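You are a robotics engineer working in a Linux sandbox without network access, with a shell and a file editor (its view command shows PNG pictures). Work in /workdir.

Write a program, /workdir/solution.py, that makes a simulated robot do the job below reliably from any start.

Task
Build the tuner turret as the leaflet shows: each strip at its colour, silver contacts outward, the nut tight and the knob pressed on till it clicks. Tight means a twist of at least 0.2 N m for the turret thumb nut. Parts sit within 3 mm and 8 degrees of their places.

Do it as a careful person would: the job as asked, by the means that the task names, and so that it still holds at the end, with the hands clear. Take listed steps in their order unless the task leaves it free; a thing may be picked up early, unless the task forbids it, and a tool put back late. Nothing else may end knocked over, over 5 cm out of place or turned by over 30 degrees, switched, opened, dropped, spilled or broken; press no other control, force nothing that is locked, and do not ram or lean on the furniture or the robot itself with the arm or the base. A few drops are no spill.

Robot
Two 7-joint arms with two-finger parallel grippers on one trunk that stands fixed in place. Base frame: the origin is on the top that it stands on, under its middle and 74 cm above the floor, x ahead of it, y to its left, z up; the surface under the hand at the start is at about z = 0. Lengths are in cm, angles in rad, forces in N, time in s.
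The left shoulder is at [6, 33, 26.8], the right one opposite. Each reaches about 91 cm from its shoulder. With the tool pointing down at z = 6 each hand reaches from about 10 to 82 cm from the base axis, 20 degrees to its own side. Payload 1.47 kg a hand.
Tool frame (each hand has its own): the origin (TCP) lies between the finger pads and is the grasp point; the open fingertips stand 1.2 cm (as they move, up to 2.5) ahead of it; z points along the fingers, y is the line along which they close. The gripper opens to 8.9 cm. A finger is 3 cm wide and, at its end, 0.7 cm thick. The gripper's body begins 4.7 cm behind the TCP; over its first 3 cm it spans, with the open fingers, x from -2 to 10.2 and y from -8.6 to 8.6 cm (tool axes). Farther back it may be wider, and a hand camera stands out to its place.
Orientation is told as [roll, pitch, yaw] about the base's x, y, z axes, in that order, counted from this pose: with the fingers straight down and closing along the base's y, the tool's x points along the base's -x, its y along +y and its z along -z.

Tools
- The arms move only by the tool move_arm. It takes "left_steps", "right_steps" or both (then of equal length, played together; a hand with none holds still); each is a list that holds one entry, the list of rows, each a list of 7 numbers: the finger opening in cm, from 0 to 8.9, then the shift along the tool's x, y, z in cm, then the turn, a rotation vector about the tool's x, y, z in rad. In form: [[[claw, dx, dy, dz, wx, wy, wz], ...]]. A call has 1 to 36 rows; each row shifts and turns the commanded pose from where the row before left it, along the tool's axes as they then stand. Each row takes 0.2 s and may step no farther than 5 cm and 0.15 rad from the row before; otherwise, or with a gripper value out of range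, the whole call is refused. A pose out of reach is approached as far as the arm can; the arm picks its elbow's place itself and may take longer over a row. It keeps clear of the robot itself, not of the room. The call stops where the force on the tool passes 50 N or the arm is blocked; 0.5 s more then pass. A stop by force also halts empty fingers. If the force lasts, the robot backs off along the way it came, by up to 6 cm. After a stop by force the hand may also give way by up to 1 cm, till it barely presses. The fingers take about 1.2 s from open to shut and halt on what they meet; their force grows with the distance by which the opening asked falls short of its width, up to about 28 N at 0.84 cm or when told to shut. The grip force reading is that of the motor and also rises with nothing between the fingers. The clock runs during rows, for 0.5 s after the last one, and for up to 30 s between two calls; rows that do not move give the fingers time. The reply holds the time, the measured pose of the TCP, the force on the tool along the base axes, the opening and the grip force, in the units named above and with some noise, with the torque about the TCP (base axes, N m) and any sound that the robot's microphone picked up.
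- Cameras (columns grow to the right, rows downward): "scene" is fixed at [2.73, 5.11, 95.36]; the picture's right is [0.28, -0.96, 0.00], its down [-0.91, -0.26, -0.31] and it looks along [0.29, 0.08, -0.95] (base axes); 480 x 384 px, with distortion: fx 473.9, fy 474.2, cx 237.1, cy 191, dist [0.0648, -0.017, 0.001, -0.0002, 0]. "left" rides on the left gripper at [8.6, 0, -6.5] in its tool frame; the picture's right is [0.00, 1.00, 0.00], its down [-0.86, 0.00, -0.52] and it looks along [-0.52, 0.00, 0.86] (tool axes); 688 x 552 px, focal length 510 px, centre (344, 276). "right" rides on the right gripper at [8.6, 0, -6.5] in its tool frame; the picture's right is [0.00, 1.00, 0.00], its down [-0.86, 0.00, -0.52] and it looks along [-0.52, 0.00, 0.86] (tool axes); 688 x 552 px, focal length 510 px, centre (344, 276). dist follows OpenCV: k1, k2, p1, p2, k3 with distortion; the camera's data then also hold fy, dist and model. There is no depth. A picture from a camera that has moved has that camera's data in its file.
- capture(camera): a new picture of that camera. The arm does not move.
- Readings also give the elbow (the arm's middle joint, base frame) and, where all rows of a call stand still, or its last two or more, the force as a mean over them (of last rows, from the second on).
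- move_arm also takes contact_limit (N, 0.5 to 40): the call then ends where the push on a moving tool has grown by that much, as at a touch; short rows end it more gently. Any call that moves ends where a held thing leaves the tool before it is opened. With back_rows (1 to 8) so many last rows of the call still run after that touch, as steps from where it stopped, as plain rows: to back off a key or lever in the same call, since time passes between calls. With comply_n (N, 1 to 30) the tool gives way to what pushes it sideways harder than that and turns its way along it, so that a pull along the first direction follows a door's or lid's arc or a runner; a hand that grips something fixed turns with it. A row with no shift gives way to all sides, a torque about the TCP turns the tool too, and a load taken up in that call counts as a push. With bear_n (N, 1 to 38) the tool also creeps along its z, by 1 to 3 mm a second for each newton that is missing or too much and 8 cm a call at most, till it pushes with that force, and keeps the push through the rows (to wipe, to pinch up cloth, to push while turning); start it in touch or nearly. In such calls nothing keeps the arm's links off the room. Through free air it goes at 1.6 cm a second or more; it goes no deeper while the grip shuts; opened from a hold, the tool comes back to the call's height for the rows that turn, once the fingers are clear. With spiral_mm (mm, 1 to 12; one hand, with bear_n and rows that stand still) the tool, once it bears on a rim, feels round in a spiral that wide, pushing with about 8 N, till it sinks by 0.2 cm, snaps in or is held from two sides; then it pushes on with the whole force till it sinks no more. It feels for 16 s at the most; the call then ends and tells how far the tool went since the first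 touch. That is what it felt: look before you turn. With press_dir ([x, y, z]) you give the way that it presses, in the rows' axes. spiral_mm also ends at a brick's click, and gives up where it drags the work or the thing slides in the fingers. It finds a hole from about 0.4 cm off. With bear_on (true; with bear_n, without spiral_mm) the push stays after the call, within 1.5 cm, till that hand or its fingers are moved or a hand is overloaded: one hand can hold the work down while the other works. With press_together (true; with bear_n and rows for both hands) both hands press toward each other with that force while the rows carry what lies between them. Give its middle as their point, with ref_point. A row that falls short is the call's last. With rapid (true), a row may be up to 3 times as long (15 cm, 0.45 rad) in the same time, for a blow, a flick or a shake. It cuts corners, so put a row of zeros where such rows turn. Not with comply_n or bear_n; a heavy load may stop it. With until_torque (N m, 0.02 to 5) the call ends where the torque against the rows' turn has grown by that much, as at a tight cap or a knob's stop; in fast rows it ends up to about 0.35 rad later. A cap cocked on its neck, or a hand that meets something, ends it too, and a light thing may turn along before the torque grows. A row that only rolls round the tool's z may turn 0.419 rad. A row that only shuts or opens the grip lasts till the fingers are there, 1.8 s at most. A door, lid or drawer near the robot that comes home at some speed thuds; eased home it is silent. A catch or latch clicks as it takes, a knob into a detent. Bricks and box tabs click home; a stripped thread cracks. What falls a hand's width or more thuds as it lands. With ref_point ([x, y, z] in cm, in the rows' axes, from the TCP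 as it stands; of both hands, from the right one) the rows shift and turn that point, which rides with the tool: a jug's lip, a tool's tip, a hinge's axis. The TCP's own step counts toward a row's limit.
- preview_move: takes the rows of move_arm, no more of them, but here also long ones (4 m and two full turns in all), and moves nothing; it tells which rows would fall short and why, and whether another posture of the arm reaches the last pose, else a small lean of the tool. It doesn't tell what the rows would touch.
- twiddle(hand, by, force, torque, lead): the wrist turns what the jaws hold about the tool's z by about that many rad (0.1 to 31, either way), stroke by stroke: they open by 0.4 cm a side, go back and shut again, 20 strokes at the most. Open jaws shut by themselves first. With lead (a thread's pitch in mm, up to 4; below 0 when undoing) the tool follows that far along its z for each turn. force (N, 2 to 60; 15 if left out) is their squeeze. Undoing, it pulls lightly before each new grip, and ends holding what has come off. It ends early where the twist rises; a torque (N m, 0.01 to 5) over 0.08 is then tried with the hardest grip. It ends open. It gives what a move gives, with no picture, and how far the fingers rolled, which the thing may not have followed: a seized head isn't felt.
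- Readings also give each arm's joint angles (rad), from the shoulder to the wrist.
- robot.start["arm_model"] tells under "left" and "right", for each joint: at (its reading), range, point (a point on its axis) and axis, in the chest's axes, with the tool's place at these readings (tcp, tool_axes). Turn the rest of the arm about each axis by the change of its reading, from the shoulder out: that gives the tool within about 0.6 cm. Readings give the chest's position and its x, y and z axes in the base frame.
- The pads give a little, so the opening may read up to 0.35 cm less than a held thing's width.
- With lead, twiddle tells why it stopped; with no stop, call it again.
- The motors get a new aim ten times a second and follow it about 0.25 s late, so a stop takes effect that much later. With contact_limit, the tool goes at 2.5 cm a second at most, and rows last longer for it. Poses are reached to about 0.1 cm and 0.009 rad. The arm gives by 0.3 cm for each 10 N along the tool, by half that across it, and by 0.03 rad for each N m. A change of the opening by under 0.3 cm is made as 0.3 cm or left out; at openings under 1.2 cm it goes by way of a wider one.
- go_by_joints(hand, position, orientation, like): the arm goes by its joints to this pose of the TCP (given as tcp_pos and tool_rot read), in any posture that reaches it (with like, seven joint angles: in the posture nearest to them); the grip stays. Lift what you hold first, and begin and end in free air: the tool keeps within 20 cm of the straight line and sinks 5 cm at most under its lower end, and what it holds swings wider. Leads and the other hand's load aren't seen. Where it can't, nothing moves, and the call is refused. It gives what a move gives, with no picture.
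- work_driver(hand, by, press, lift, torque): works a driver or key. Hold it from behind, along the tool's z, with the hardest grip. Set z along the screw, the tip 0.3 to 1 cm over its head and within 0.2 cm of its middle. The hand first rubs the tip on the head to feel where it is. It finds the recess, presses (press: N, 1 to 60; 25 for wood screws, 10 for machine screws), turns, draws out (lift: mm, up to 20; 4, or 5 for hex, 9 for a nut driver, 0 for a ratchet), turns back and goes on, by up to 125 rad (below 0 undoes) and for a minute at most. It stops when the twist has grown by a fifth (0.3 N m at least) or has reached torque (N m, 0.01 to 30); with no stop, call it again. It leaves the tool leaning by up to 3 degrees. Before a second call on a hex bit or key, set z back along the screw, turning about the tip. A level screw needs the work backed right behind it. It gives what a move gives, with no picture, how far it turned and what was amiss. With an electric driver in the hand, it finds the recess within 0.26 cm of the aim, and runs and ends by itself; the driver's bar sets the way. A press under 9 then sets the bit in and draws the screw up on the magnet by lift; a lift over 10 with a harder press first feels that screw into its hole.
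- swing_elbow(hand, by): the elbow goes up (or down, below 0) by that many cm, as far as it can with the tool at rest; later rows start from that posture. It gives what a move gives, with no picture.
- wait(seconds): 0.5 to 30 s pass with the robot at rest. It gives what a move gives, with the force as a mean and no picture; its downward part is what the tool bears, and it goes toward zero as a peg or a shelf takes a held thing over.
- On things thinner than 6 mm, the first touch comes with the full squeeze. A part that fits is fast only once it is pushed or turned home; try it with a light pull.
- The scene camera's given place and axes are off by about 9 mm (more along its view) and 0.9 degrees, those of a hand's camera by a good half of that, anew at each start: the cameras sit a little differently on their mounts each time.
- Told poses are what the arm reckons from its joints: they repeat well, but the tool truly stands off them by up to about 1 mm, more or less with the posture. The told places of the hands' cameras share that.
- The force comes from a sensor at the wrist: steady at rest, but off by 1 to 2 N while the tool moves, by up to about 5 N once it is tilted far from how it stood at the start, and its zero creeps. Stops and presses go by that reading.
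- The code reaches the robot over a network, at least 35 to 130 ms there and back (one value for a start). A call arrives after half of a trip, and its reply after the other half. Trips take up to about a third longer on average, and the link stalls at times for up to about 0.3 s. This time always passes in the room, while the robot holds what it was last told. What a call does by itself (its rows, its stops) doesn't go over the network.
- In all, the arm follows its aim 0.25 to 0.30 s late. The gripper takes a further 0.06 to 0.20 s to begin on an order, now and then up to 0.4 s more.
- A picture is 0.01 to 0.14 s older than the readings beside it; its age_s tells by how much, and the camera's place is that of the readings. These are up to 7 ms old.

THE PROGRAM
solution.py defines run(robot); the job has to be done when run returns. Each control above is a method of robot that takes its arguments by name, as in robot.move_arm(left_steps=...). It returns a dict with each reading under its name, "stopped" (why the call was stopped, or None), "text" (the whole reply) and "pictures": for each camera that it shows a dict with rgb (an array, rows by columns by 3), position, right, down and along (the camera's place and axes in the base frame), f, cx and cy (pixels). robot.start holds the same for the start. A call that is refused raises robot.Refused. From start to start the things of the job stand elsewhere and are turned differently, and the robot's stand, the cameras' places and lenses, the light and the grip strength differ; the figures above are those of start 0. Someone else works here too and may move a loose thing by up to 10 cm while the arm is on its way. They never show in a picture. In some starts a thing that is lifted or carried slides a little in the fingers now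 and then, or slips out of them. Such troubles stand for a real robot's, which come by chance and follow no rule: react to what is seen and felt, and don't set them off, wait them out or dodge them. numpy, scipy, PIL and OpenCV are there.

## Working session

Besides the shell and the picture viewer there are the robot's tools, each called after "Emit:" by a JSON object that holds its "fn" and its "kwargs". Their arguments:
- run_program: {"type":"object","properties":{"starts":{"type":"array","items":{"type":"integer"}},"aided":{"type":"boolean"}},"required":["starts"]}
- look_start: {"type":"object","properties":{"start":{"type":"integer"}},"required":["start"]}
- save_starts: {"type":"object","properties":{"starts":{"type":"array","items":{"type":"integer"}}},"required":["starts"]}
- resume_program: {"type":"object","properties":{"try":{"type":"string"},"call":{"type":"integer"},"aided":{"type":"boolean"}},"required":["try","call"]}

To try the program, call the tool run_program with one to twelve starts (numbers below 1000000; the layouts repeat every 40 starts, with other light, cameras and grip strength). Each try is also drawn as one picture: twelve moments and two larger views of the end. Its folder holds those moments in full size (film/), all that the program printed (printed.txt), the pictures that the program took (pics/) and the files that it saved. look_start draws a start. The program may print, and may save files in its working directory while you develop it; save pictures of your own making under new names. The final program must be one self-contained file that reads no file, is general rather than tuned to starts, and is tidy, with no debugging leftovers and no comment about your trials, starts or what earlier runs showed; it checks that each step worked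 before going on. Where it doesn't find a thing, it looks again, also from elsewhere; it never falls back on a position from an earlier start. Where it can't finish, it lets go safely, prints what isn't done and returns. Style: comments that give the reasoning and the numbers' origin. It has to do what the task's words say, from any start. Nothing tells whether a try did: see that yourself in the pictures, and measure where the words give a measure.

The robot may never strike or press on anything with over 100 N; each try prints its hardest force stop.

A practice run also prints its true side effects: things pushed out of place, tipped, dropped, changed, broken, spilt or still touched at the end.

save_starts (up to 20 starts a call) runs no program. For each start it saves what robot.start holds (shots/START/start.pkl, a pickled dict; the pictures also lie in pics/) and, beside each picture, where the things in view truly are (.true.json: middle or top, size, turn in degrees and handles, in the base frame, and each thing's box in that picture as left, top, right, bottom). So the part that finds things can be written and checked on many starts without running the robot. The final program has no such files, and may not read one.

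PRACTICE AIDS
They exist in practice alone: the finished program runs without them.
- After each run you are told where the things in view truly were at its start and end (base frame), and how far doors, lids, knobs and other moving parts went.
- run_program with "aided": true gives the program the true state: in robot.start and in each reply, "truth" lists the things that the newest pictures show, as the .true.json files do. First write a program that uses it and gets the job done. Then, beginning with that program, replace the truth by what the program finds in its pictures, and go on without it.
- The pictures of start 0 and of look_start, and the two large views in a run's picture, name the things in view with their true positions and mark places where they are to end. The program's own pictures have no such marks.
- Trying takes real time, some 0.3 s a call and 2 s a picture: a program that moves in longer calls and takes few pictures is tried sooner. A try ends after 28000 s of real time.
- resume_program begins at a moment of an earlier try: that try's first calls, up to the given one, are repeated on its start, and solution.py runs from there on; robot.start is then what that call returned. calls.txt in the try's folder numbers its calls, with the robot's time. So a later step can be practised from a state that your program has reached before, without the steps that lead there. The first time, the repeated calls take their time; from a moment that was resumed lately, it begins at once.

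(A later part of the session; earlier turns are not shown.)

```bash
cd /workdir && cat src/c_room.py src/f_rig.py
```

```text
# ---------------------------------------------------------------------------------------------
# The room and the ways through it. The robot keeps clear of itself but not of the room, and its
# left elbow works a hand's width from a wall, so every posture and every way is checked here.
# ---------------------------------------------------------------------------------------------

MAST_BALLS = np.array(_balls(0, ((0, 0, 0), (0, 0, 2), 5.2), ((0, 0, 7), (0, 0, 7), 4.0),
                             ((-9, 0, 11), (3.5, 0, 11), 3.0), ((-1, 0, 14), (-16, 0, 72), 2.6),
                             ((-12, 0, 80), (-12, 0, 80), 10.0)))[:, 1:]
TRAVEL_FLOOR = 17.5         # between places all of the hand stays above the 16.2 cm spindle
JOINT_WEIGHT = np.array([1.0, 1.0, 0.8, 0.8, 0.5, 0.5, 0.3])
ROLLS = np.arange(-2.95, 2.95, 0.0125)


class Solid:
    """An upright box with rounded corners, from which the arms keep `gap` cm away.

    `lean` tips it backward by that much for each cm up."""

    def __init__(self, place, top, radius=0.0, half=(0.0, 0.0), yaw=0.0, lean=0.0, gap=0.3):
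        self.place, self.top, self.radius, self.gap = at_height(place, 0), top, radius, gap
        self.half, self.axes, self.lean = np.array(half), turn(2, yaw), lean

    def distance(self, points):
        local = (points - self.place) @ self.axes
        local[..., 0] -= self.lean * local[..., 2]
        outside = np.abs(local[..., :2]) - self.half
        aside = norm(np.maximum(outside, 0)) + np.minimum(outside.max(-1), 0) - self.radius
        aside /= np.hypot(1, self.lean)
        above = local[..., 2] - self.top
        return np.where((aside > 0) & (above > 0), np.hypot(aside, above), np.maximum(aside, above))


def column_balls(hand):
    x, y, _ = SHOULDER[hand]
    return np.array(_balls(0, ((x, y, 3), (x, y, 11), 5.2), ((x, y, -3), (x, y, -3), 7.5)))[:, 1:]


def ball_gaps(centres, radii, others):
    """The least gap of each of n sets of balls to the fixed balls `others` (rows x, y, z, radius)."""
    square = (centres ** 2).sum(-1)[..., None] + (others[:, :3] ** 2).sum(-1) - 2 * centres @ others[:, :3].T
    return (np.sqrt(np.maximum(square, 0)) - radii[:, None] - others[:, 3]).min((1, 2))


class Space:
    """What one arm has to keep clear of while the other stands still."""

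    def __init__(self, hand, tool_balls, other_balls, wall, solids):
        self.hand, self.tool_balls, self.wall, self.solids = hand, tool_balls, wall, solids
        self.other, self.column = other_balls, column_balls(hand)
        link = np.r_[ARM_BALLS[:, 0], np.full(len(tool_balls), 6)]
        self.pairs = np.nonzero((link[None] - link[:, None] >= 3) | ((link[:, None] == 4) & (link[None] == 6)))
        # The robot refuses to bring its wrist within about 3 cm of its own upper arm.
        self.pair_gaps = np.where(link[self.pairs[0]] < 3, 3.5, 1.0)

    def margins(self, q, low=False):
        """For n postures, what there is to spare on each count; below 0 means too close, 3 is ample.

        `low` is for the straight moves down to the work, where the fingers go between things."""
        q = np.atleast_2d(q)
        centres, radii, link = arm_balls(self.hand, q, self.tool_balls)
        i, j = self.pairs
        outer = link >= 3
        bulky = np.r_[np.ones(len(ARM_BALLS), bool), self.tool_balls[:, 2] < -3] if low else link >= 0
        lowest = (centres[..., 2] - radii)[:, outer & bulky].min(1)
        # The robot itself lifts an elbow that is less than about 16 cm over its shoulder.
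        origins = link_frames(self.hand, q)[0] - SHOULDER[self.hand]
        elbow, line = origins[:, 3], origins[:, 4] / norm(origins[:, 4])[:, None]
        along = (elbow * line).sum(1)
        highest = along * line[:, 2] + np.sqrt(np.maximum(0, (norm(elbow) ** 2 - along ** 2) * (1 - line[:, 2] ** 2)))
        to_wall = self.wall - centres[..., 1] - radii
        counts = [to_wall[:, link < 5].min(1) - 3.0, to_wall[:, link >= 5].min(1) - 1.5,
                  (norm(centres[:, i] - centres[:, j]) - radii[i] - radii[j] - self.pair_gaps).min(1),
                  ball_gaps(centres[:, outer], radii[outer], np.vstack([self.column, MAST_BALLS])) - 1.0,
                  ball_gaps(centres[:, ~outer], radii[~outer], MAST_BALLS) - 2.0,
                  ball_gaps(centres, radii, self.other) - 2.5,
                  10 * (lowest - (1.0 if low else TRAVEL_FLOOR)),
                  15 * (np.minimum(q - JOINT_LOW, JOINT_HIGH - q).min(1) - 0.12),
                  elbow[:, 2] - np.minimum(16.0, highest - 2.0)]
        counts += [4 * ((s.distance(centres[:, bulky]) - radii[bulky]).min(1) - s.gap) for s in self.solids]
        return np.stack(counts, 1)

    def options(self, poses):
        """Postures for the first of these tool poses from which the hand can go straight on to the
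        others, with the least margin that each meets."""
        q = postures(self.hand, *poses[0], ROLLS)
        q = q[link_frames(self.hand, q)[0][:, 3, 2] > 28] if len(q) else q
        if not len(q):
            return q, np.zeros(0)
        q = q[np.unique(np.round(q / 0.2), axis=0, return_index=True)[1]]
        spare = self.margins(q, low=poses[0][0][2] < TRAVEL_FLOOR).min(1)
        q, spare = q[spare > -1], spare[spare > -1]
        now = q
        for place, R in poses[1:]:
            after = postures(self.hand, place, R, ROLLS)
            if not len(after) or not len(q):
                return q[:0], spare[:0]
            # In move_arm the joints change as little as they can.
            change = norm(after[None] - now[:, None])
            now = after[change.argmin(1)]
            spare = np.minimum(spare, np.minimum(self.margins(now, low=True).min(1), 10 * (1.0 - change.min(1))))
        return q, spare

    def route(self, start, goal):
        """Postures that lead from start to goal by straight, clear lines of the joints, or None."""
        least = np.minimum(self.margins([start, goal]).min(0), 0) - 0.15

        def reach(a, b):
            """The last clear posture on the line from a to b."""
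            q = np.linspace(a, b, int(np.abs((b - a) * JOINT_WEIGHT).max() / 0.04) + 2)
            clear = (self.margins(q) >= least).all(1)
            return b if clear.all() else q[max(0, clear.argmin() - 2)]

        if reach(start, goal) is goal:
            return [start, goal]
        rng = np.random.default_rng(int(1000 * abs(start.sum())))
        trees = [[[start]], [[goal]]]           # two random trees; each node is its way from the root

        def grow(tree, aim):
            way = min(tree, key=lambda w: norm((w[-1] - aim) * JOINT_WEIGHT))
            end = reach(way[-1], aim)
            if end is aim or norm(end - way[-1]) > 0.1:
                tree.append(way + [end])
                return tree[-1]
            return way

        for attempt in range(1500):
            aim = start + (goal - start) * rng.uniform() + rng.normal(size=7) * min(1.5, 0.3 + attempt / 60)
            near, far = trees[attempt % 2], trees[1 - attempt % 2]
            first = grow(near, np.clip(aim, JOINT_LOW, JOINT_HIGH))
            second = grow(far, first[-1])
            if second[-1] is first[-1]:
                break
        else:
            return None
        way = first + second[-2::-1]
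        way = way[::-1] if attempt % 2 else way
        for _ in range(40):                     # cut corners
            if len(way) < 3:
                break
            i, j = np.sort(rng.choice(len(way) - 1, 2, replace=False))
            a, b = (way[k] + (way[k + 1] - way[k]) * rng.choice([0, rng.uniform(), 1]) for k in (i, j))
            if norm(b - a) > 0.05 and reach(a, b) is b:
                way = way[:i + 1] + [a, b] + way[j + 1:]
                way = [q for k, q in enumerate(way) if k == 0 or norm(q - way[k - 1]) > 1e-9]
        short = [way[0]]
        while short[-1] is not way[-1]:         # and drop the stops that aren't needed
            k = next(k for k, q in enumerate(way) if q is short[-1])
            short.append(next((q for q in way[:k + 1:-1] if reach(short[-1], q) is q), way[k + 1]))
        return short
# ---------------------------------------------------------------------------------------------
# The robot, with its commanded poses and what is known of the room.
# ---------------------------------------------------------------------------------------------

# An idle arm stands tall with its hand high in front; the left one leans away from the wall.
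PARKING = {"left": np.array([-1.57, 0.25, 1.4, 0.7, 0.0, 1.3, 0.0]),
           "right": np.array([-0.1, -0.4, 0.0, 1.3, 0.0, 1.8, 0.0])}


def other_hand(hand):
    return HANDS[1 - HANDS.index(hand)]


class Trouble(Exception):
    """A step didn't work out."""


class Rig:
    def __init__(self, robot):
        self.robot, self.now = robot, robot.start
        self.aim = {hand: self.pose(hand) for hand in HANDS}
        self.claw = {hand: min(8.9, self.opening(hand)) for hand in HANDS}
        self.holds = {}                     # what each hand carries
        self.lens = {hand: Camera() for hand in HANDS}
        self.parked = set()
        self.wall = None
        # Until the leaflet is found, all the room in which it may stand counts as taken.
        self.solids = {"leaflet": Solid((75, 0), 27.0, half=(38, 150), lean=0.4, gap=1.0)}

    def pose(self, hand):
        roll, pitch, yaw = self.now[hand + "_tool_rot"]
        return np.array(self.now[hand + "_tcp_pos"], float), tool_axes(yaw, pitch, roll)

    def joints(self, hand):
        return np.array(self.now[hand + "_joint angles"]) * SIGN[hand]

    def opening(self, hand):
        return self.now[hand + "_opening"]

    def call(self, control, **arguments):
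        self.now = getattr(self.robot, control)(**arguments)
        return self.now

    def view(self, hand, picture):
        return View(picture, self.pose(hand)[0], self.lens[hand], self.opening(hand))

    def look(self, hand):
        """A picture, taken once the arm has settled so that the pose read belongs to it."""
        self.call("wait", seconds=0.5)
        reply = self.robot.capture(camera=hand)
        keep(self, hand, reply)
        return self.view(hand, reply["pictures"][hand])

    def tool_balls(self, hand):
        balls = hand_balls(min(8.9, self.opening(hand)))
        return np.vstack([balls, self.holds[hand].balls()]) if hand in self.holds else balls

    def space(self, hand, tool_balls=None, planning=False):
        """What this arm has to keep clear of; for `planning` the other arm counts as parked."""
        other = other_hand(hand)
        centres, radii, _ = arm_balls(other, PARKING[other] if planning else self.joints(other), self.tool_balls(other))
        return Space(hand, self.tool_balls(hand) if tool_balls is None else tool_balls,
                     np.vstack([np.c_[centres[0], radii], column_balls(other)]), self.wall, list(self.solids.values()))

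    def spare(self, hand, choices, tool_balls=None):
        """The room to spare, up to 3, that this arm has at best for each of these choices (see `travel`)."""
        space = self.space(hand, tool_balls, planning=True)
        return np.array([min(3.0, space.options(poses)[1].max(initial=-1)) for poses in choices])

    def rows(self, hand, rows, **options):
        """Plays rows and keeps track of the commanded pose, from which the next rows count."""
        self.parked.discard(hand)
        self.claw[hand] = rows[-1][0]
        reply = self.call("move_arm", **{hand + "_steps": [[[float(v) for v in row] for row in rows]]}, **options)
        place, R = self.aim[hand]
        for row in rows:
            place, R = place + R @ row[1:4], R @ rotation(row[4:])
        self.aim[hand] = place, R
        if reply["stopped"] or "bear_n" in options or "comply_n" in options or norm(self.pose(hand)[0] - place) > 0.5:
            self.aim[hand] = self.pose(hand)
        return reply

    def glide(self, hand, place, R=None, claw=None, step=3.0, **options):
        """Moves the tool along a straight line."""
        start, axes = self.aim[hand]
        shift = np.asarray(place, float) - start
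        spin = np.zeros(3) if R is None else rotation_vector(axes.T @ R)
        count = int(np.clip(np.ceil(max(norm(shift) / step, norm(spin) / 0.12)), 1, 36))
        claw = self.claw[hand] if claw is None else claw
        return self.rows(hand, [[claw, *((axes @ rotation(spin * k / count)).T @ shift / count), *(spin / count)]
                                for k in range(count)], **options)

    def grip(self, hand, claw):
        self.rows(hand, [[claw, 0, 0, 0, 0, 0, 0]])
        return self.opening(hand)

    def park(self, hand):
        for _ in range(4):
            if hand in self.parked:
                return
            start = self.joints(hand)
            goal = np.r_[PARKING[hand][:6], np.clip(start[6], -2.5, 2.5)]
            way = self.space(hand).route(start, goal)
            if way is not None and self.follow(hand, way, tool_pose(hand, goal)):
                self.parked.add(hand)
        if hand not in self.parked:
            raise Trouble(f"the {hand} arm can't get out of the way")

    def travel(self, hand, choices):
        """Takes the hand through free air to the best of several choices and tells which that was.

        A choice is a list of tool poses: where to arrive, then where to go on to in straight lines."""
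        self.park(other_hand(hand))
        options = [(k, q, min(spare, 3.0)) for k, poses in enumerate(choices)
                   for q, spare in zip(*self.space(hand).options(poses)) if spare >= 0]
        for _ in range(5):
            if not options:
                break
            start = self.joints(hand)
            # Near is good, but room to spare is better, and tight postures are a last resort.
            k, goal, _ = min(options, key=lambda o: norm((o[1] - start) * JOINT_WEIGHT) - 0.4 * o[2] + 3 * (o[2] < 0.7))
            way = self.space(hand).route(start, goal)
            if way is not None and self.follow(hand, way, choices[k][0]):
                return k
            if way is None or norm(self.joints(hand) - start) < 0.05:
                options = [o for o in options if norm(o[1] - goal) > 0.5]
        raise Trouble(f"the {hand} arm found no clear way to {np.round(choices[0][0][0], 1)}")

    def follow(self, hand, way, end_pose):
        """Goes along a way in legs so short that the robot keeps to the planned postures."""
        self.parked.discard(hand)
        stops = [q for a, b in zip(way, way[1:])
                 for q in np.linspace(a, b, int(np.abs((b - a) * JOINT_WEIGHT).max() / 0.7) + 2)[1:]]
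        for q in stops:
            place, R = end_pose if q is stops[-1] else tool_pose(hand, q)
            try:
                reply = self.call("go_by_joints", hand=hand, position=place.tolist(),
                                  orientation=tool_angles(R).tolist(), like=(q * SIGN[hand]).tolist())
            except self.robot.Refused as refusal:
                log("refused", hand, q, refusal)
                return False
            self.aim[hand] = self.pose(hand) if reply["stopped"] else (place, R)
            log("leg", hand, "off", np.abs(self.joints(hand) - q).max().round(2), self.space(hand).margins(self.joints(hand))[0].round(1))
            if reply["stopped"] or np.abs(self.joints(hand) - q).max() > 0.25:
                return False
        return True
```

```bash
cd /workdir && cat src/g_task.py
```

```text
# ---------------------------------------------------------------------------------------------
# The job.
# ---------------------------------------------------------------------------------------------

FINGER = 2.5                # the fingertips stand this far ahead of the TCP when nearly shut
CARRY = TRAVEL_FLOOR + 0.5  # height of a carried thing's underside
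SLOT_RADIUS = 3.3           # from the spindle to the middle of a seated strip's head
YAWS = np.arange(12) * PI / 6


def grasp_pose(thing, place, yaw, pitch):
    """The tool pose that holds the thing at this place. A leaning finger dips a corner by 1.5 sin(pitch)."""
    R = tool_axes(yaw, pitch)
    return place + (thing.tips + 1.5 * abs(np.sin(pitch))) * UP - FINGER * R[:, 2], R


def descent(thing, place, yaw, pitch):
    """The poses from carrying height straight down to a place."""
    return [grasp_pose(thing, at_height(place, z), yaw, pitch) for z in np.linspace(CARRY, place[2], 3)]


class Hold:
    """How a thing sits in a hand: its underside and its axes in the tool's frame."""

    def __init__(self, thing, hand, tool):
        self.thing, self.hand = thing, hand
        self.offset, self.axes = (thing.place - tool[0]) @ tool[1], tool[1].T @ turn(2, thing.yaw)

    def tool_pose(self, place, yaw):
        R = turn(2, yaw) @ self.axes.T
        return place - R @ self.offset, R

    def underside(self, tool):
        return tool[0] + tool[1] @ self.offset

    def balls(self):
        return np.array([[*(self.offset + self.axes[:, 2] * z), 0.8] for z in np.arange(0.8, self.thing.height + 0.8, 2)])


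class Job:
    def __init__(self, robot):
        self.rig = Rig(robot)
        self.strips = [Strip(slot) for slot in range(12)]
        self.drum = self.block = None       # x, y and yaw
        self.drums = {}                     # the drum as each arm reckons it, up to 0.2 cm apart
        self.hands = []                     # those whose cameras are calibrated, the last one used first
        self.views = []
        self.fitted = []

    # ----- Getting to know the bench -----

    def survey(self):
        """Pictures of the whole bench from straight above."""
        rig, self.views = self.rig, []
        for hand, y in (("right", -12), ("right", 14), ("left", min(rig.wall - 20, 48))):
            rig.travel(hand, [[look_pose((26, y, 48), yaw)] for yaw in (0.5, -0.5, 0, PI / 2, -PI / 2)])
            self.views.append(rig.look(hand))

    def prepare(self):
        rig = self.rig
        rig.wall = find_wall(rig.view("left", rig.robot.start["pictures"]["left"]))
        tag("survey")
        self.survey()
        self.drum = find_drum(self.views)
        rig.solids = {f"leaflet {k}": solid for k, solid in enumerate(find_leaflets(*bench_map(self.views)))}
        # The picture tube of another job stands, 20 cm tall, some 60 cm to the right of the drum.
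        rig.solids["tube"] = Solid(self.drum[:2] + [-1, -72], 24.0, half=(3, 18), gap=1.0)
        tag("cal")
        for hand in HANDS:
            self.calibrate(hand)
        rig.solids.update(spindle=Solid(self.drum, SPINDLE_TOP, radius=0.3, gap=0.0), drum=Solid(self.drum, 9.7, radius=4.5),
                          base=Solid(self.drum, 1.4, half=(6.8, 6.8), yaw=self.drum[2]))
        self.block = find_block(self.views, rig.wall)
        tag("block")
        self.read_block()
        for part in PARTS:
            _, _, place = max((found for view in self.views for found in spot_parts(view, [part])), key=lambda f: f[0])
            part.place = at_height(place, 0)

    def calibrate(self, hand):
        """Looks at the drum from all round, with the tool upright as it will be at work."""
        rig = self.rig
        poses = [(at_height(self.drum, 21.5) + 2 * heading(yaw), tool_axes(yaw)) for yaw in YAWS]
        good = np.nonzero(rig.spare(hand, [[pose] for pose in poses], hand_balls(6.0)) > 1)[0]
        if len(good) < 4:
            return
        rig.grip(hand, 6.0)
        views = []
        for k in good[np.round(np.linspace(0, len(good), 4, endpoint=False)).astype(int)]:
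            rig.travel(hand, [[poses[k]]])
            views.append(rig.look(hand))
        # A view from straight above tells a shift of the camera from a tilt.
        rig.travel(hand, [[look_pose(at_height(self.drum, 30) + side * heading(yaw + PI / 2), yaw)]
                          for yaw in YAWS[good] for side in (-5, 5)])
        drum, support = calibrate(views + [rig.look(hand)], self.drum)
        if support > 0.5:
            self.drum = self.drums[hand] = drum
            self.hands.insert(0, hand)

    def look_at(self, target, distance, yaws, slant=CAMERA_TILT):
        """A picture of `target` from one of these sides, with whichever hand gets there best."""
        choices = [[look_pose(target + distance * (np.cos(slant) * UP - np.sin(slant) * heading(yaw)), yaw, slant)]
                   for yaw in yaws]
        hand = max(self.hands, key=lambda h: min(2.0, self.rig.spare(h, choices).max()))
        self.rig.travel(hand, choices)
        return self.rig.look(hand)

    def read_block(self):
        views = [self.look_at(at_height(self.block, 5) + 2 * heading(self.block[2] + side), 30,
                              self.block[2] + side + np.array([0, 0.3, -0.3])) for side in (0, PI)]
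        block = np.mean([align_block(view, self.block) for view in views], 0)
        self.block, sockets = read_block(views, block)
        self.rig.solids["block"] = Solid(block, HEAD_TOP, half=BLOCK_HALF, yaw=block[2])
        for strip, socket in zip(self.strips, sockets):
            strip.place = at_height(block, HEAD_TOP - strip.height) + turn(2, self.block[2]) @ SOCKETS[socket]
            strip.yaw = self.block[2]

    # ----- Taking a thing -----

    def seats(self, thing):
        """Where the thing belongs, and the yaws at which it may sit there."""
        if isinstance(thing, Strip):
            angle = self.drum[2] + SLOT_ANGLES[thing.slot]
            return at_height(self.drum, thing.seat) + SLOT_RADIUS * heading(angle), np.array([angle])
        return at_height(self.drum, thing.seat), self.drum[2] + YAWS

    def ways(self, thing):
        """The hand, pitch and yaws with which the thing can be taken and also fitted, the best first."""
        seat, seat_yaws = self.seats(thing)
        strip = isinstance(thing, Strip)
        # A strip fits between its neighbours only when it is held by its flanks.
        yaws = thing.yaw + np.array([PI, 0]) if strip else YAWS
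        balls, last_resort = hand_balls(thing.width + 1.8), []
        for pitch in (0.0, -0.17, 0.17, -0.3, 0.3):
            found = []
            for hand in self.hands:
                spare = self.rig.spare(hand, [descent(thing, thing.place, yaw, pitch) for yaw in yaws], balls)
                there = self.rig.spare(hand, [descent(thing, seat, yaw - thing.yaw + seat_yaws[0], pitch) for yaw in yaws],
                                       hand_balls(thing.width + 1))
                spare = np.minimum(spare, there if strip else there.max())
                if spare.max() >= 0:
                    found.append((min(spare.max(), 2.0), hand, pitch, yaws[spare >= min(spare.max(), 2.0)]))
            for way in sorted(found, key=lambda w: -w[0]):
                if way[0] >= 1.0:
                    yield way[1:]
                else:
                    last_resort.append(way)
        for way in sorted(last_resort, key=lambda w: -w[0]):
            yield way[1:]

    def go_over(self, thing):
        """Brings an open hand to carrying height over the thing: the hand, its yaw and its pitch."""
        for hand, pitch, yaws in self.ways(thing):
            try:
                self.rig.grip(hand, thing.width + 1.8)
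                yaw = yaws[self.rig.travel(hand, [descent(thing, thing.place, yaw, pitch) for yaw in yaws])]
            except Trouble as trouble:
                log(trouble)
                continue
            self.hands.sort(key=lambda h: h != hand)
            return hand, yaw, pitch
        raise Trouble(f"no arm reaches the {thing.name}")

    def locate(self, thing, view):
        if isinstance(thing, Strip):
            pose = find_head(view, thing.place + (thing.height - 0.15) * UP, thing.yaw)
            if pose is not None:
                thing.place = at_height(pose, thing.place[2])
            return pose is not None
        place = find_part(view, thing, thing.place)
        if place is not None:
            thing.place = place
            thing.yaw = teeth(view, place)[1] if thing is STAR else 0.0
        return place is not None

    def take(self, thing):
        rig = self.rig
        hand, yaw, pitch = self.go_over(thing)
        log("take", thing.name, hand, round(yaw - thing.yaw, 2), pitch)
        for rise in (9.5,) if isinstance(thing, Strip) else (CARRY, 6.0):
            rig.glide(hand, *grasp_pose(thing, thing.place + rise * UP, yaw, pitch))
            if not self.locate(thing, rig.look(hand)):
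                raise Trouble(f"the {thing.name} isn't where it was")
            compare(thing)
        rig.glide(hand, *grasp_pose(thing, thing.place + 2.5 * UP, yaw, pitch))
        rig.glide(hand, *grasp_pose(thing, thing.place, yaw, pitch), step=0.5, contact_limit=6)
        hold = Hold(thing, hand, rig.aim[hand])
        if abs(rig.grip(hand, 0.0) - thing.width) > 0.3:
            raise Trouble(f"the fingers missed the {thing.name}")
        rig.holds[hand] = hold
        rig.glide(hand, rig.aim[hand][0] + 3 * UP, step=1.0)
        rig.glide(hand, rig.aim[hand][0] + (CARRY - 3 - thing.place[2]) * UP)
        return hold

    # ----- Fitting it -----

    def carry(self, hold):
        """Brings the thing over its seat and returns the yaw at which it will sit."""
        seat, yaws = self.seats(hold.thing)
        return yaws[self.rig.travel(hold.hand, [[hold.tool_pose(at_height(seat, z), yaw)
                                                 for z in np.linspace(CARRY, seat[2], 3)] for yaw in yaws])]

    def aim(self, hold):
        """Looks at the drum from the very posture of the fitting, which takes out the arm's own error."""
        view = self.rig.look(hold.hand)
        compare(hold.thing, hold, self.rig.pose(hold.hand))
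        return self.seats(hold.thing)[0] + at_height(sight_drum(view, self.drums[hold.hand]) - self.drum[:2], 0)

    def lower(self, hold, seat, yaw, depth):
        """Lowers the thing till its underside is at `depth` or it meets something; returns its height."""
        self.rig.glide(hold.hand, *hold.tool_pose(at_height(seat, depth), yaw), step=0.3, contact_limit=5)
        return hold.underside(self.rig.pose(hold.hand))[2]

    def feel(self, hold):
        """Feels round for the hole that the thing has just missed; returns the height it sinks to."""
        self.rig.rows(hold.hand, [[0.0] * 7] * 3, bear_n=4, spiral_mm=3, press_dir=(-hold.axes[:, 2]).tolist())
        return hold.underside(self.rig.pose(hold.hand))[2]

    def let_go(self, hold):
        rig, hand = self.rig, hold.hand
        del rig.holds[hand]
        rig.grip(hand, hold.thing.width + 1.0)
        rig.glide(hand, rig.aim[hand][0] + 2 * UP, step=1.0)
        rig.glide(hand, at_height(rig.aim[hand][0], 21.0))

    def fit_strip(self, strip):
        hold = self.take(strip)
        yaw = self.carry(hold)
        seat = self.aim(hold)
        self.rig.glide(hold.hand, *hold.tool_pose(at_height(seat, 11.5), yaw), step=1.5)
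        depth = strip.seat + 1.4
        if self.lower(hold, seat, yaw, depth) > depth + 1.0 and self.feel(hold) > depth + 1.0:
            raise Trouble(f"the {strip.name} doesn't go into its slot")
        self.let_go(hold)

    def fit_part(self, part):
        hold = self.take(part)
        yaw = self.carry(hold)
        seat = self.aim(hold)
        self.rig.glide(hold.hand, *hold.tool_pose(at_height(seat, 16.8), yaw))
        rest = {NUT: 14.0, KNOB: 14.95}.get(part, part.seat)
        if self.lower(hold, seat, yaw, rest - 0.3) > rest + 0.3 and self.feel(hold) > rest + 0.3:
            raise Trouble(f"the {part.name} doesn't go on the spindle")
        self.let_go(hold)
        self.rig.look(hold.hand)

    def over_spindle(self, thing, height, claw, sweep):
        """Brings an upright hand over the spindle, with room to go down to `height` and to turn clockwise."""
        rig = self.rig
        choices = [descent(thing, at_height(self.drum, height), yaw, 0.0)
                   + [grasp_pose(thing, at_height(self.drum, height), yaw - a, 0.0) for a in np.arange(0.6, sweep + 0.1, 0.6)]
                   for yaw in YAWS]
        spare, hand = max(((min(2.0, rig.spare(h, choices, hand_balls(claw)).max()), h) for h in self.hands), key=lambda s: s[0])
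        if spare < 0.5:
            return None
        rig.grip(hand, claw)
        yaw = YAWS[rig.travel(hand, choices)]
        return hand, yaw, sight_drum(rig.look(hand), self.drums[hand])

    def tighten(self):
        rig = self.rig
        for sweep in (2.4, 1.2):
            found = self.over_spindle(NUT, NUT.seat, NUT.width + 1.2, sweep)
            if found:
                break
        hand, yaw, centre = found
        height = 14.0
        for _ in range(int(60 / sweep)):
            rig.glide(hand, *grasp_pose(NUT, at_height(centre, height), yaw, 0.0), claw=NUT.width + 1.2, step=1.0)
            reply = rig.call("twiddle", hand=hand, by=sweep, force=15, torque=0.35, lead=1.25)
            rig.aim[hand] = rig.pose(hand)
            log(reply[hand + "_tool_rot"], reply["stopped"])
            height = max(NUT.seat, height - 0.125 * sweep / (2 * PI))
            if reply["stopped"]:
                break
        rig.glide(hand, at_height(rig.aim[hand][0], 21.0), claw=NUT.width + 1.2)

    def press_knob(self):
        rig = self.rig
        hand, yaw, centre = self.over_spindle(KNOB, 16.0, 0.0, 0.0)
        rig.glide(hand, at_height(centre, 16.5 + FINGER), step=0.2, contact_limit=4)
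        for force in (28, 36):
            reply = rig.rows(hand, [[0.0] * 7] * 15, bear_n=force)
            if "snap" in reply["text"]:
                break
        rig.glide(hand, at_height(rig.aim[hand][0], 22.0))
        rig.look(hand)

    def build(self):
        self.prepare()
        for thing in self.strips + PARTS:
            tag(thing.name)
            self.fit_strip(thing) if isinstance(thing, Strip) else self.fit_part(thing)
            if thing is NUT:
                self.tighten()
            if thing is KNOB:
                self.press_knob()
            self.fitted.append(thing)


def run(robot):
    job = Job(robot)
    try:
        job.build()
    except Trouble as trouble:
        print("Not finished:", trouble)
        return
    for hand in HANDS:
        job.rig.park(hand)
```

```bash
cd /workdir && cat src/d_view.py
```

```text
# ---------------------------------------------------------------------------------------------
# Pictures from the hand cameras.
# ---------------------------------------------------------------------------------------------

CAMERA_PLACE = np.array([8.6, 0.0, -6.5])
CAMERA_TILT = np.arcsin(0.517)              # the camera looks this far in from the tool's z
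CAMERA_AXES = turn(1, -CAMERA_TILT) @ turn(2, PI / 2)


BENCH = np.array([85.0, 100.0, 84.0])       # the bench's green, to which all pictures are balanced


class Camera:
    """What has been learnt about one hand camera."""

    def __init__(self):
        self.mount = np.zeros(6)    # how far it sits off its told mounting: shift (tool axes), turn (its own)
        self.gain = np.ones(3)      # takes out its brightness and colour cast

    def balance(self, image):
        red, green, blue = image[::4, ::4].reshape(-1, 3).T + 3
        greenish = (np.abs(np.log(green * green / (red * blue)) - 0.36) < 0.12) & (green > np.maximum(red, 30))
        if greenish.mean() > 0.08:
            self.gain = BENCH / np.median(image[::4, ::4].reshape(-1, 3)[greenish], 0)
        return (image * self.gain).astype(np.float32)


class View:
    """One picture and the tool pose it was taken from. A better calibration improves it later on."""

    def __init__(self, picture, tool_place, lens, opening):
        self.image = lens.balance(cv2.GaussianBlur(picture["rgb"].astype(np.float32), (0, 0), 0.7))
        self.size = np.array(self.image.shape[1::-1])
        self.focal, self.centre = picture["f"], np.array([picture["cx"], picture["cy"]]) - 0.5
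        told = Rotation.from_matrix(np.array([picture["right"], picture["down"], picture["along"]]).T)
        self.tool_place, self.tool_axes = np.array(tool_place, float), told.as_matrix() @ CAMERA_AXES.T
        self.lens, self.opening = lens, opening

    @cached_property
    def tint(self):
        """log(green / red) and log(green / blue) of each pixel, which shadows leave as they are."""
        logs = np.log(cv2.GaussianBlur(self.image, (0, 0), 0.6) + 3)
        return logs[..., 1:2] - logs[..., ::2]

    @cached_property
    def bench(self):
        """1 where the bare bench shows, else 0."""
        off = self.tint - np.log(BENCH[1] / BENCH[::2]) + 0.006
        return ((np.abs(off.sum(-1)) < 0.13) & (np.abs(off[..., 0] - off[..., 1]) < 0.13)
                & (self.image[..., 1] > 28) & (self.image[..., 1] < 190)).astype(np.float32)

    @cached_property
    def fingers(self):
        """1 where the hand's own fingers fill the picture."""
        mask = np.zeros(self.image.shape[:2], np.uint8)
        w, tip = self.opening / 2, np.interp(self.opening, [3, 6, 7.5, 8.9], [2.5, 2.15, 1.8, 1.2])
        # Half the width, outer side, rear and front of the pad, of its backing and of the knuckle.
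        for half, outer, rear, front in ((1.55, 0.8, -5.6, 0.1), (0.9, 1.55, -6.0, -0.8), (1.6, 2.6, -7.0, -4.3)):
            for side in (1, -1):
                box = np.array([(x, side * (w + y), tip + z) for x in (-half, half)
                                for y in (-0.03, outer) for z in (rear, front)])
                corners = self.pixels(self.tool_place + box @ self.tool_axes.T)
                cv2.fillConvexPoly(mask, cv2.convexHull(np.round(corners).astype(np.int32)), 1)
        # Before the calibration the fingers may show 30 pixels off.
        return cv2.dilate(mask, np.ones((5, 5) if self.lens.mount.any() else (61, 61), np.uint8))

    def camera(self):
        return (self.tool_place + self.tool_axes @ (CAMERA_PLACE + self.lens.mount[:3]),
                self.tool_axes @ CAMERA_AXES @ rotation(self.lens.mount[3:]))

    def pixels(self, points):
        place, axes = self.camera()
        local = (points - place) @ axes
        return self.centre + self.focal * local[..., :2] / np.maximum(local[..., 2:], 0.1)

    def points(self, pixels, z):
        """Where the rays through these pixels meet the level z."""
        place, axes = self.camera()
        flat = (np.asarray(pixels, float) - self.centre) / self.focal
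        rays = np.concatenate([flat, np.ones(flat.shape[:-1] + (1,))], -1) @ axes.T
        return place + rays * (z - place[2]) / np.minimum(rays[..., 2:], -1e-3)

    def sample(self, pixels, image=None):
        image = self.image if image is None else image
        flat = np.asarray(pixels, np.float32).reshape(-1, 2)
        padded = np.resize(flat, (len(flat) // 1000 + 1, 1000, 2))      # remap wants short sides
        values = cv2.remap(image, padded, None, cv2.INTER_LINEAR, borderMode=cv2.BORDER_REPLICATE)
        return values.reshape((-1,) + image.shape[2:])[:len(flat)].reshape(pixels.shape[:-1] + image.shape[2:])

    def shows(self, pixels):
        """Which of these pixels lie in the picture and beside the fingers."""
        return ((pixels > 3) & (pixels < self.size - 4)).all(-1) & (self.sample(pixels, self.fingers) == 0)

    def edges(self, pixels, normals, reach):
        """How far along each normal the likeliest edge lies, how strong it is and whether there is one."""
        steps = np.arange(-reach - 1, reach + 1.01, 0.5)
        across = pixels[:, None] + normals[:, None] * steps[:, None]
        sideways = normals[:, None, ::-1] * [-1, 1]
        profile = sum(self.sample(across + k * sideways) for k in (-1, 0, 1)) / 3
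        slope, steps = norm(profile[:, 2:] - profile[:, :-2]), steps[1:-1]
        best = (slope * np.exp(-0.5 * (steps / reach) ** 2))[:, 1:-1].argmax(1) + 1
        before, peak, after = (slope[np.arange(len(best)), best + k] for k in (-1, 0, 1))
        offset = steps[best] + 0.25 * (before - after) / np.minimum(before - 2 * peak + after, -1e-6)
        return offset, peak, (peak >= before) & (peak >= after) & (peak > 4)


def edge_pixels(view, points, tangents):
    pixels = view.pixels(points)
    along = view.pixels(points + 0.01 * tangents) - pixels
    return pixels, along[..., ::-1] * [1, -1] / (norm(along)[..., None] + 1e-12)


def fit(views, model, guess, reaches=(6, 4, 2.5, 2), doubt=None):
    """Adjusts a model's numbers till its edges lie on those in the pictures.

    model(numbers, view) gives edge points, their tangents and which of them nothing hides; `doubt`
    is how far each number may be from its guess. Returns the numbers and the share of the edge
    points in sight that were met to within a pixel."""
    guess = numbers = np.array(guess, float)
    for reach in reaches:
        marks, in_sight = [], 0
        for view in views:
            points, tangents, free = model(numbers, view)
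            pixels, normals = edge_pixels(view, points, tangents)
            offset, _, found = view.edges(pixels, normals, reach)
            free = free & view.shows(pixels)
            in_sight += free.sum()
            use = free & found
            marks.append((use, normals[use], (pixels + normals * offset[:, None])[use]))
        if sum(use.sum() for use, _, _ in marks) < 12:
            return numbers, 0.0

        def misses(trial):
            return np.concatenate([((view.pixels(model(trial, view)[0][use]) - marked) * normals).sum(1)
                                   for view, (use, normals, marked) in zip(views, marks)])

        def residuals(trial):
            miss, scale = misses(trial), max(0.4, reach / 5)
            soft = np.sign(miss) * scale * np.sqrt(np.log1p((miss / scale) ** 2))   # stray edges count little
            return soft if doubt is None else np.r_[soft, (trial - guess) / doubt]

        numbers = least_squares(residuals, numbers, x_scale="jac", max_nfev=8).x
    return numbers, (np.abs(misses(numbers)) < 1.0).sum() / in_sight


def sweep(view, points, tangents, shifts):
    """For each shift of these edge points, how well they lie on edges in the picture (0 to 1)."""
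    pixels, normals = edge_pixels(view, points + shifts[:, None], tangents)
    slope = norm(view.sample(pixels + normals) - view.sample(pixels - normals))
    shown = view.shows(pixels)
    return (shown * slope / (slope + 15)).sum(1) / np.maximum(shown.sum(1), 0.4 * len(points))


def grid(reach, step):
    """Shifts along the bench that fill a square."""
    ticks = np.arange(-round(reach / step), round(reach / step) + 1) * step
    return np.stack(np.broadcast_arrays(ticks[:, None], ticks[None], 0.0), -1)


def circle(radius, z, count, x=0.0):
    angles = np.arange(count) * 2 * PI / count
    out = np.c_[np.cos(angles), np.sin(angles), np.zeros(count)]
    return radius * out + [x, 0, z], np.cross(UP, out)


def line(start, end, count):
    start, end = np.array(start, float), np.array(end, float)
    share = (np.arange(count) + 1.0)[:, None] / (count + 1)
    return start + share * (end - start), np.tile((end - start) / norm(end - start), (count, 1))


def rectangle(x, y, z, half_x, half_y, count):
    corners = [(x + a * half_x, y + b * half_y, z) for a, b in ((-1, -1), (1, -1), (1, 1), (-1, 1))]
    return joined(*(line(corners[k - 1], corners[k], count) for k in range(4)))


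def joined(*outlines):
    return tuple(np.vstack(arrays) for arrays in zip(*outlines))


def placed(outline, place, R):
    return outline[0] @ R.T + place, outline[1] @ R.T


def hidden(points, eye, centre, cylinders):
    """Which points upright cylinders (radius, low, high) about `centre` hide from the eye."""
    ray = eye - points
    nearest = ((centre[:2] - points[..., :2]) * ray[..., :2]).sum(-1) / (norm(ray[..., :2]) ** 2 + 1e-9)
    result = np.zeros(points.shape[:-1], bool)
    for radius, low, high in cylinders:
        enter, leave = (np.clip((centre[2] + z - points[..., 2]) / ray[..., 2], 0, 1) for z in (low, high))
        closest = points[..., :2] + np.clip(nearest, enter, leave)[..., None] * ray[..., :2]
        result |= (leave > enter + 1e-4) & (norm(closest - centre[:2]) < radius)
    return result


def look_pose(camera_place, yaw, slant=0.0):
    """The tool pose that puts the camera there, looking `slant` off the vertical toward `yaw`."""
    R = tool_axes(yaw, CAMERA_TILT - slant)
    return np.array(camera_place, float) - R @ CAMERA_PLACE, R


def find_wall(view):
    """The y at which the green bench meets the brown wall on its left, or None."""
    red, green = view.image[..., 0], view.image[..., 1]
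    bench = cv2.erode((green > 1.06 * red).astype(np.uint8), np.ones((5, 5), np.uint8)) > 0
    wood = cv2.blur((red > 1.2 * green).astype(np.float32), (15, 1)) > 0.9
    rows, columns = np.nonzero(bench[:, :-16] & ~bench[:, 1:-15] & wood[:, 16:])
    y = view.points(np.c_[columns + 2.5, rows], 0.0)[:, 1]
    y = y[(y > SHOULDER["left"][1] + 8) & (y < 120)]
    if len(y) < 60:
        return None
    support = (np.abs(y[:, None] - y[None]) < 1.0).sum(1)
    return float(np.median(y[np.abs(y - y[support.argmax()]) < 1.0])) if support.max() >= 60 else None
```

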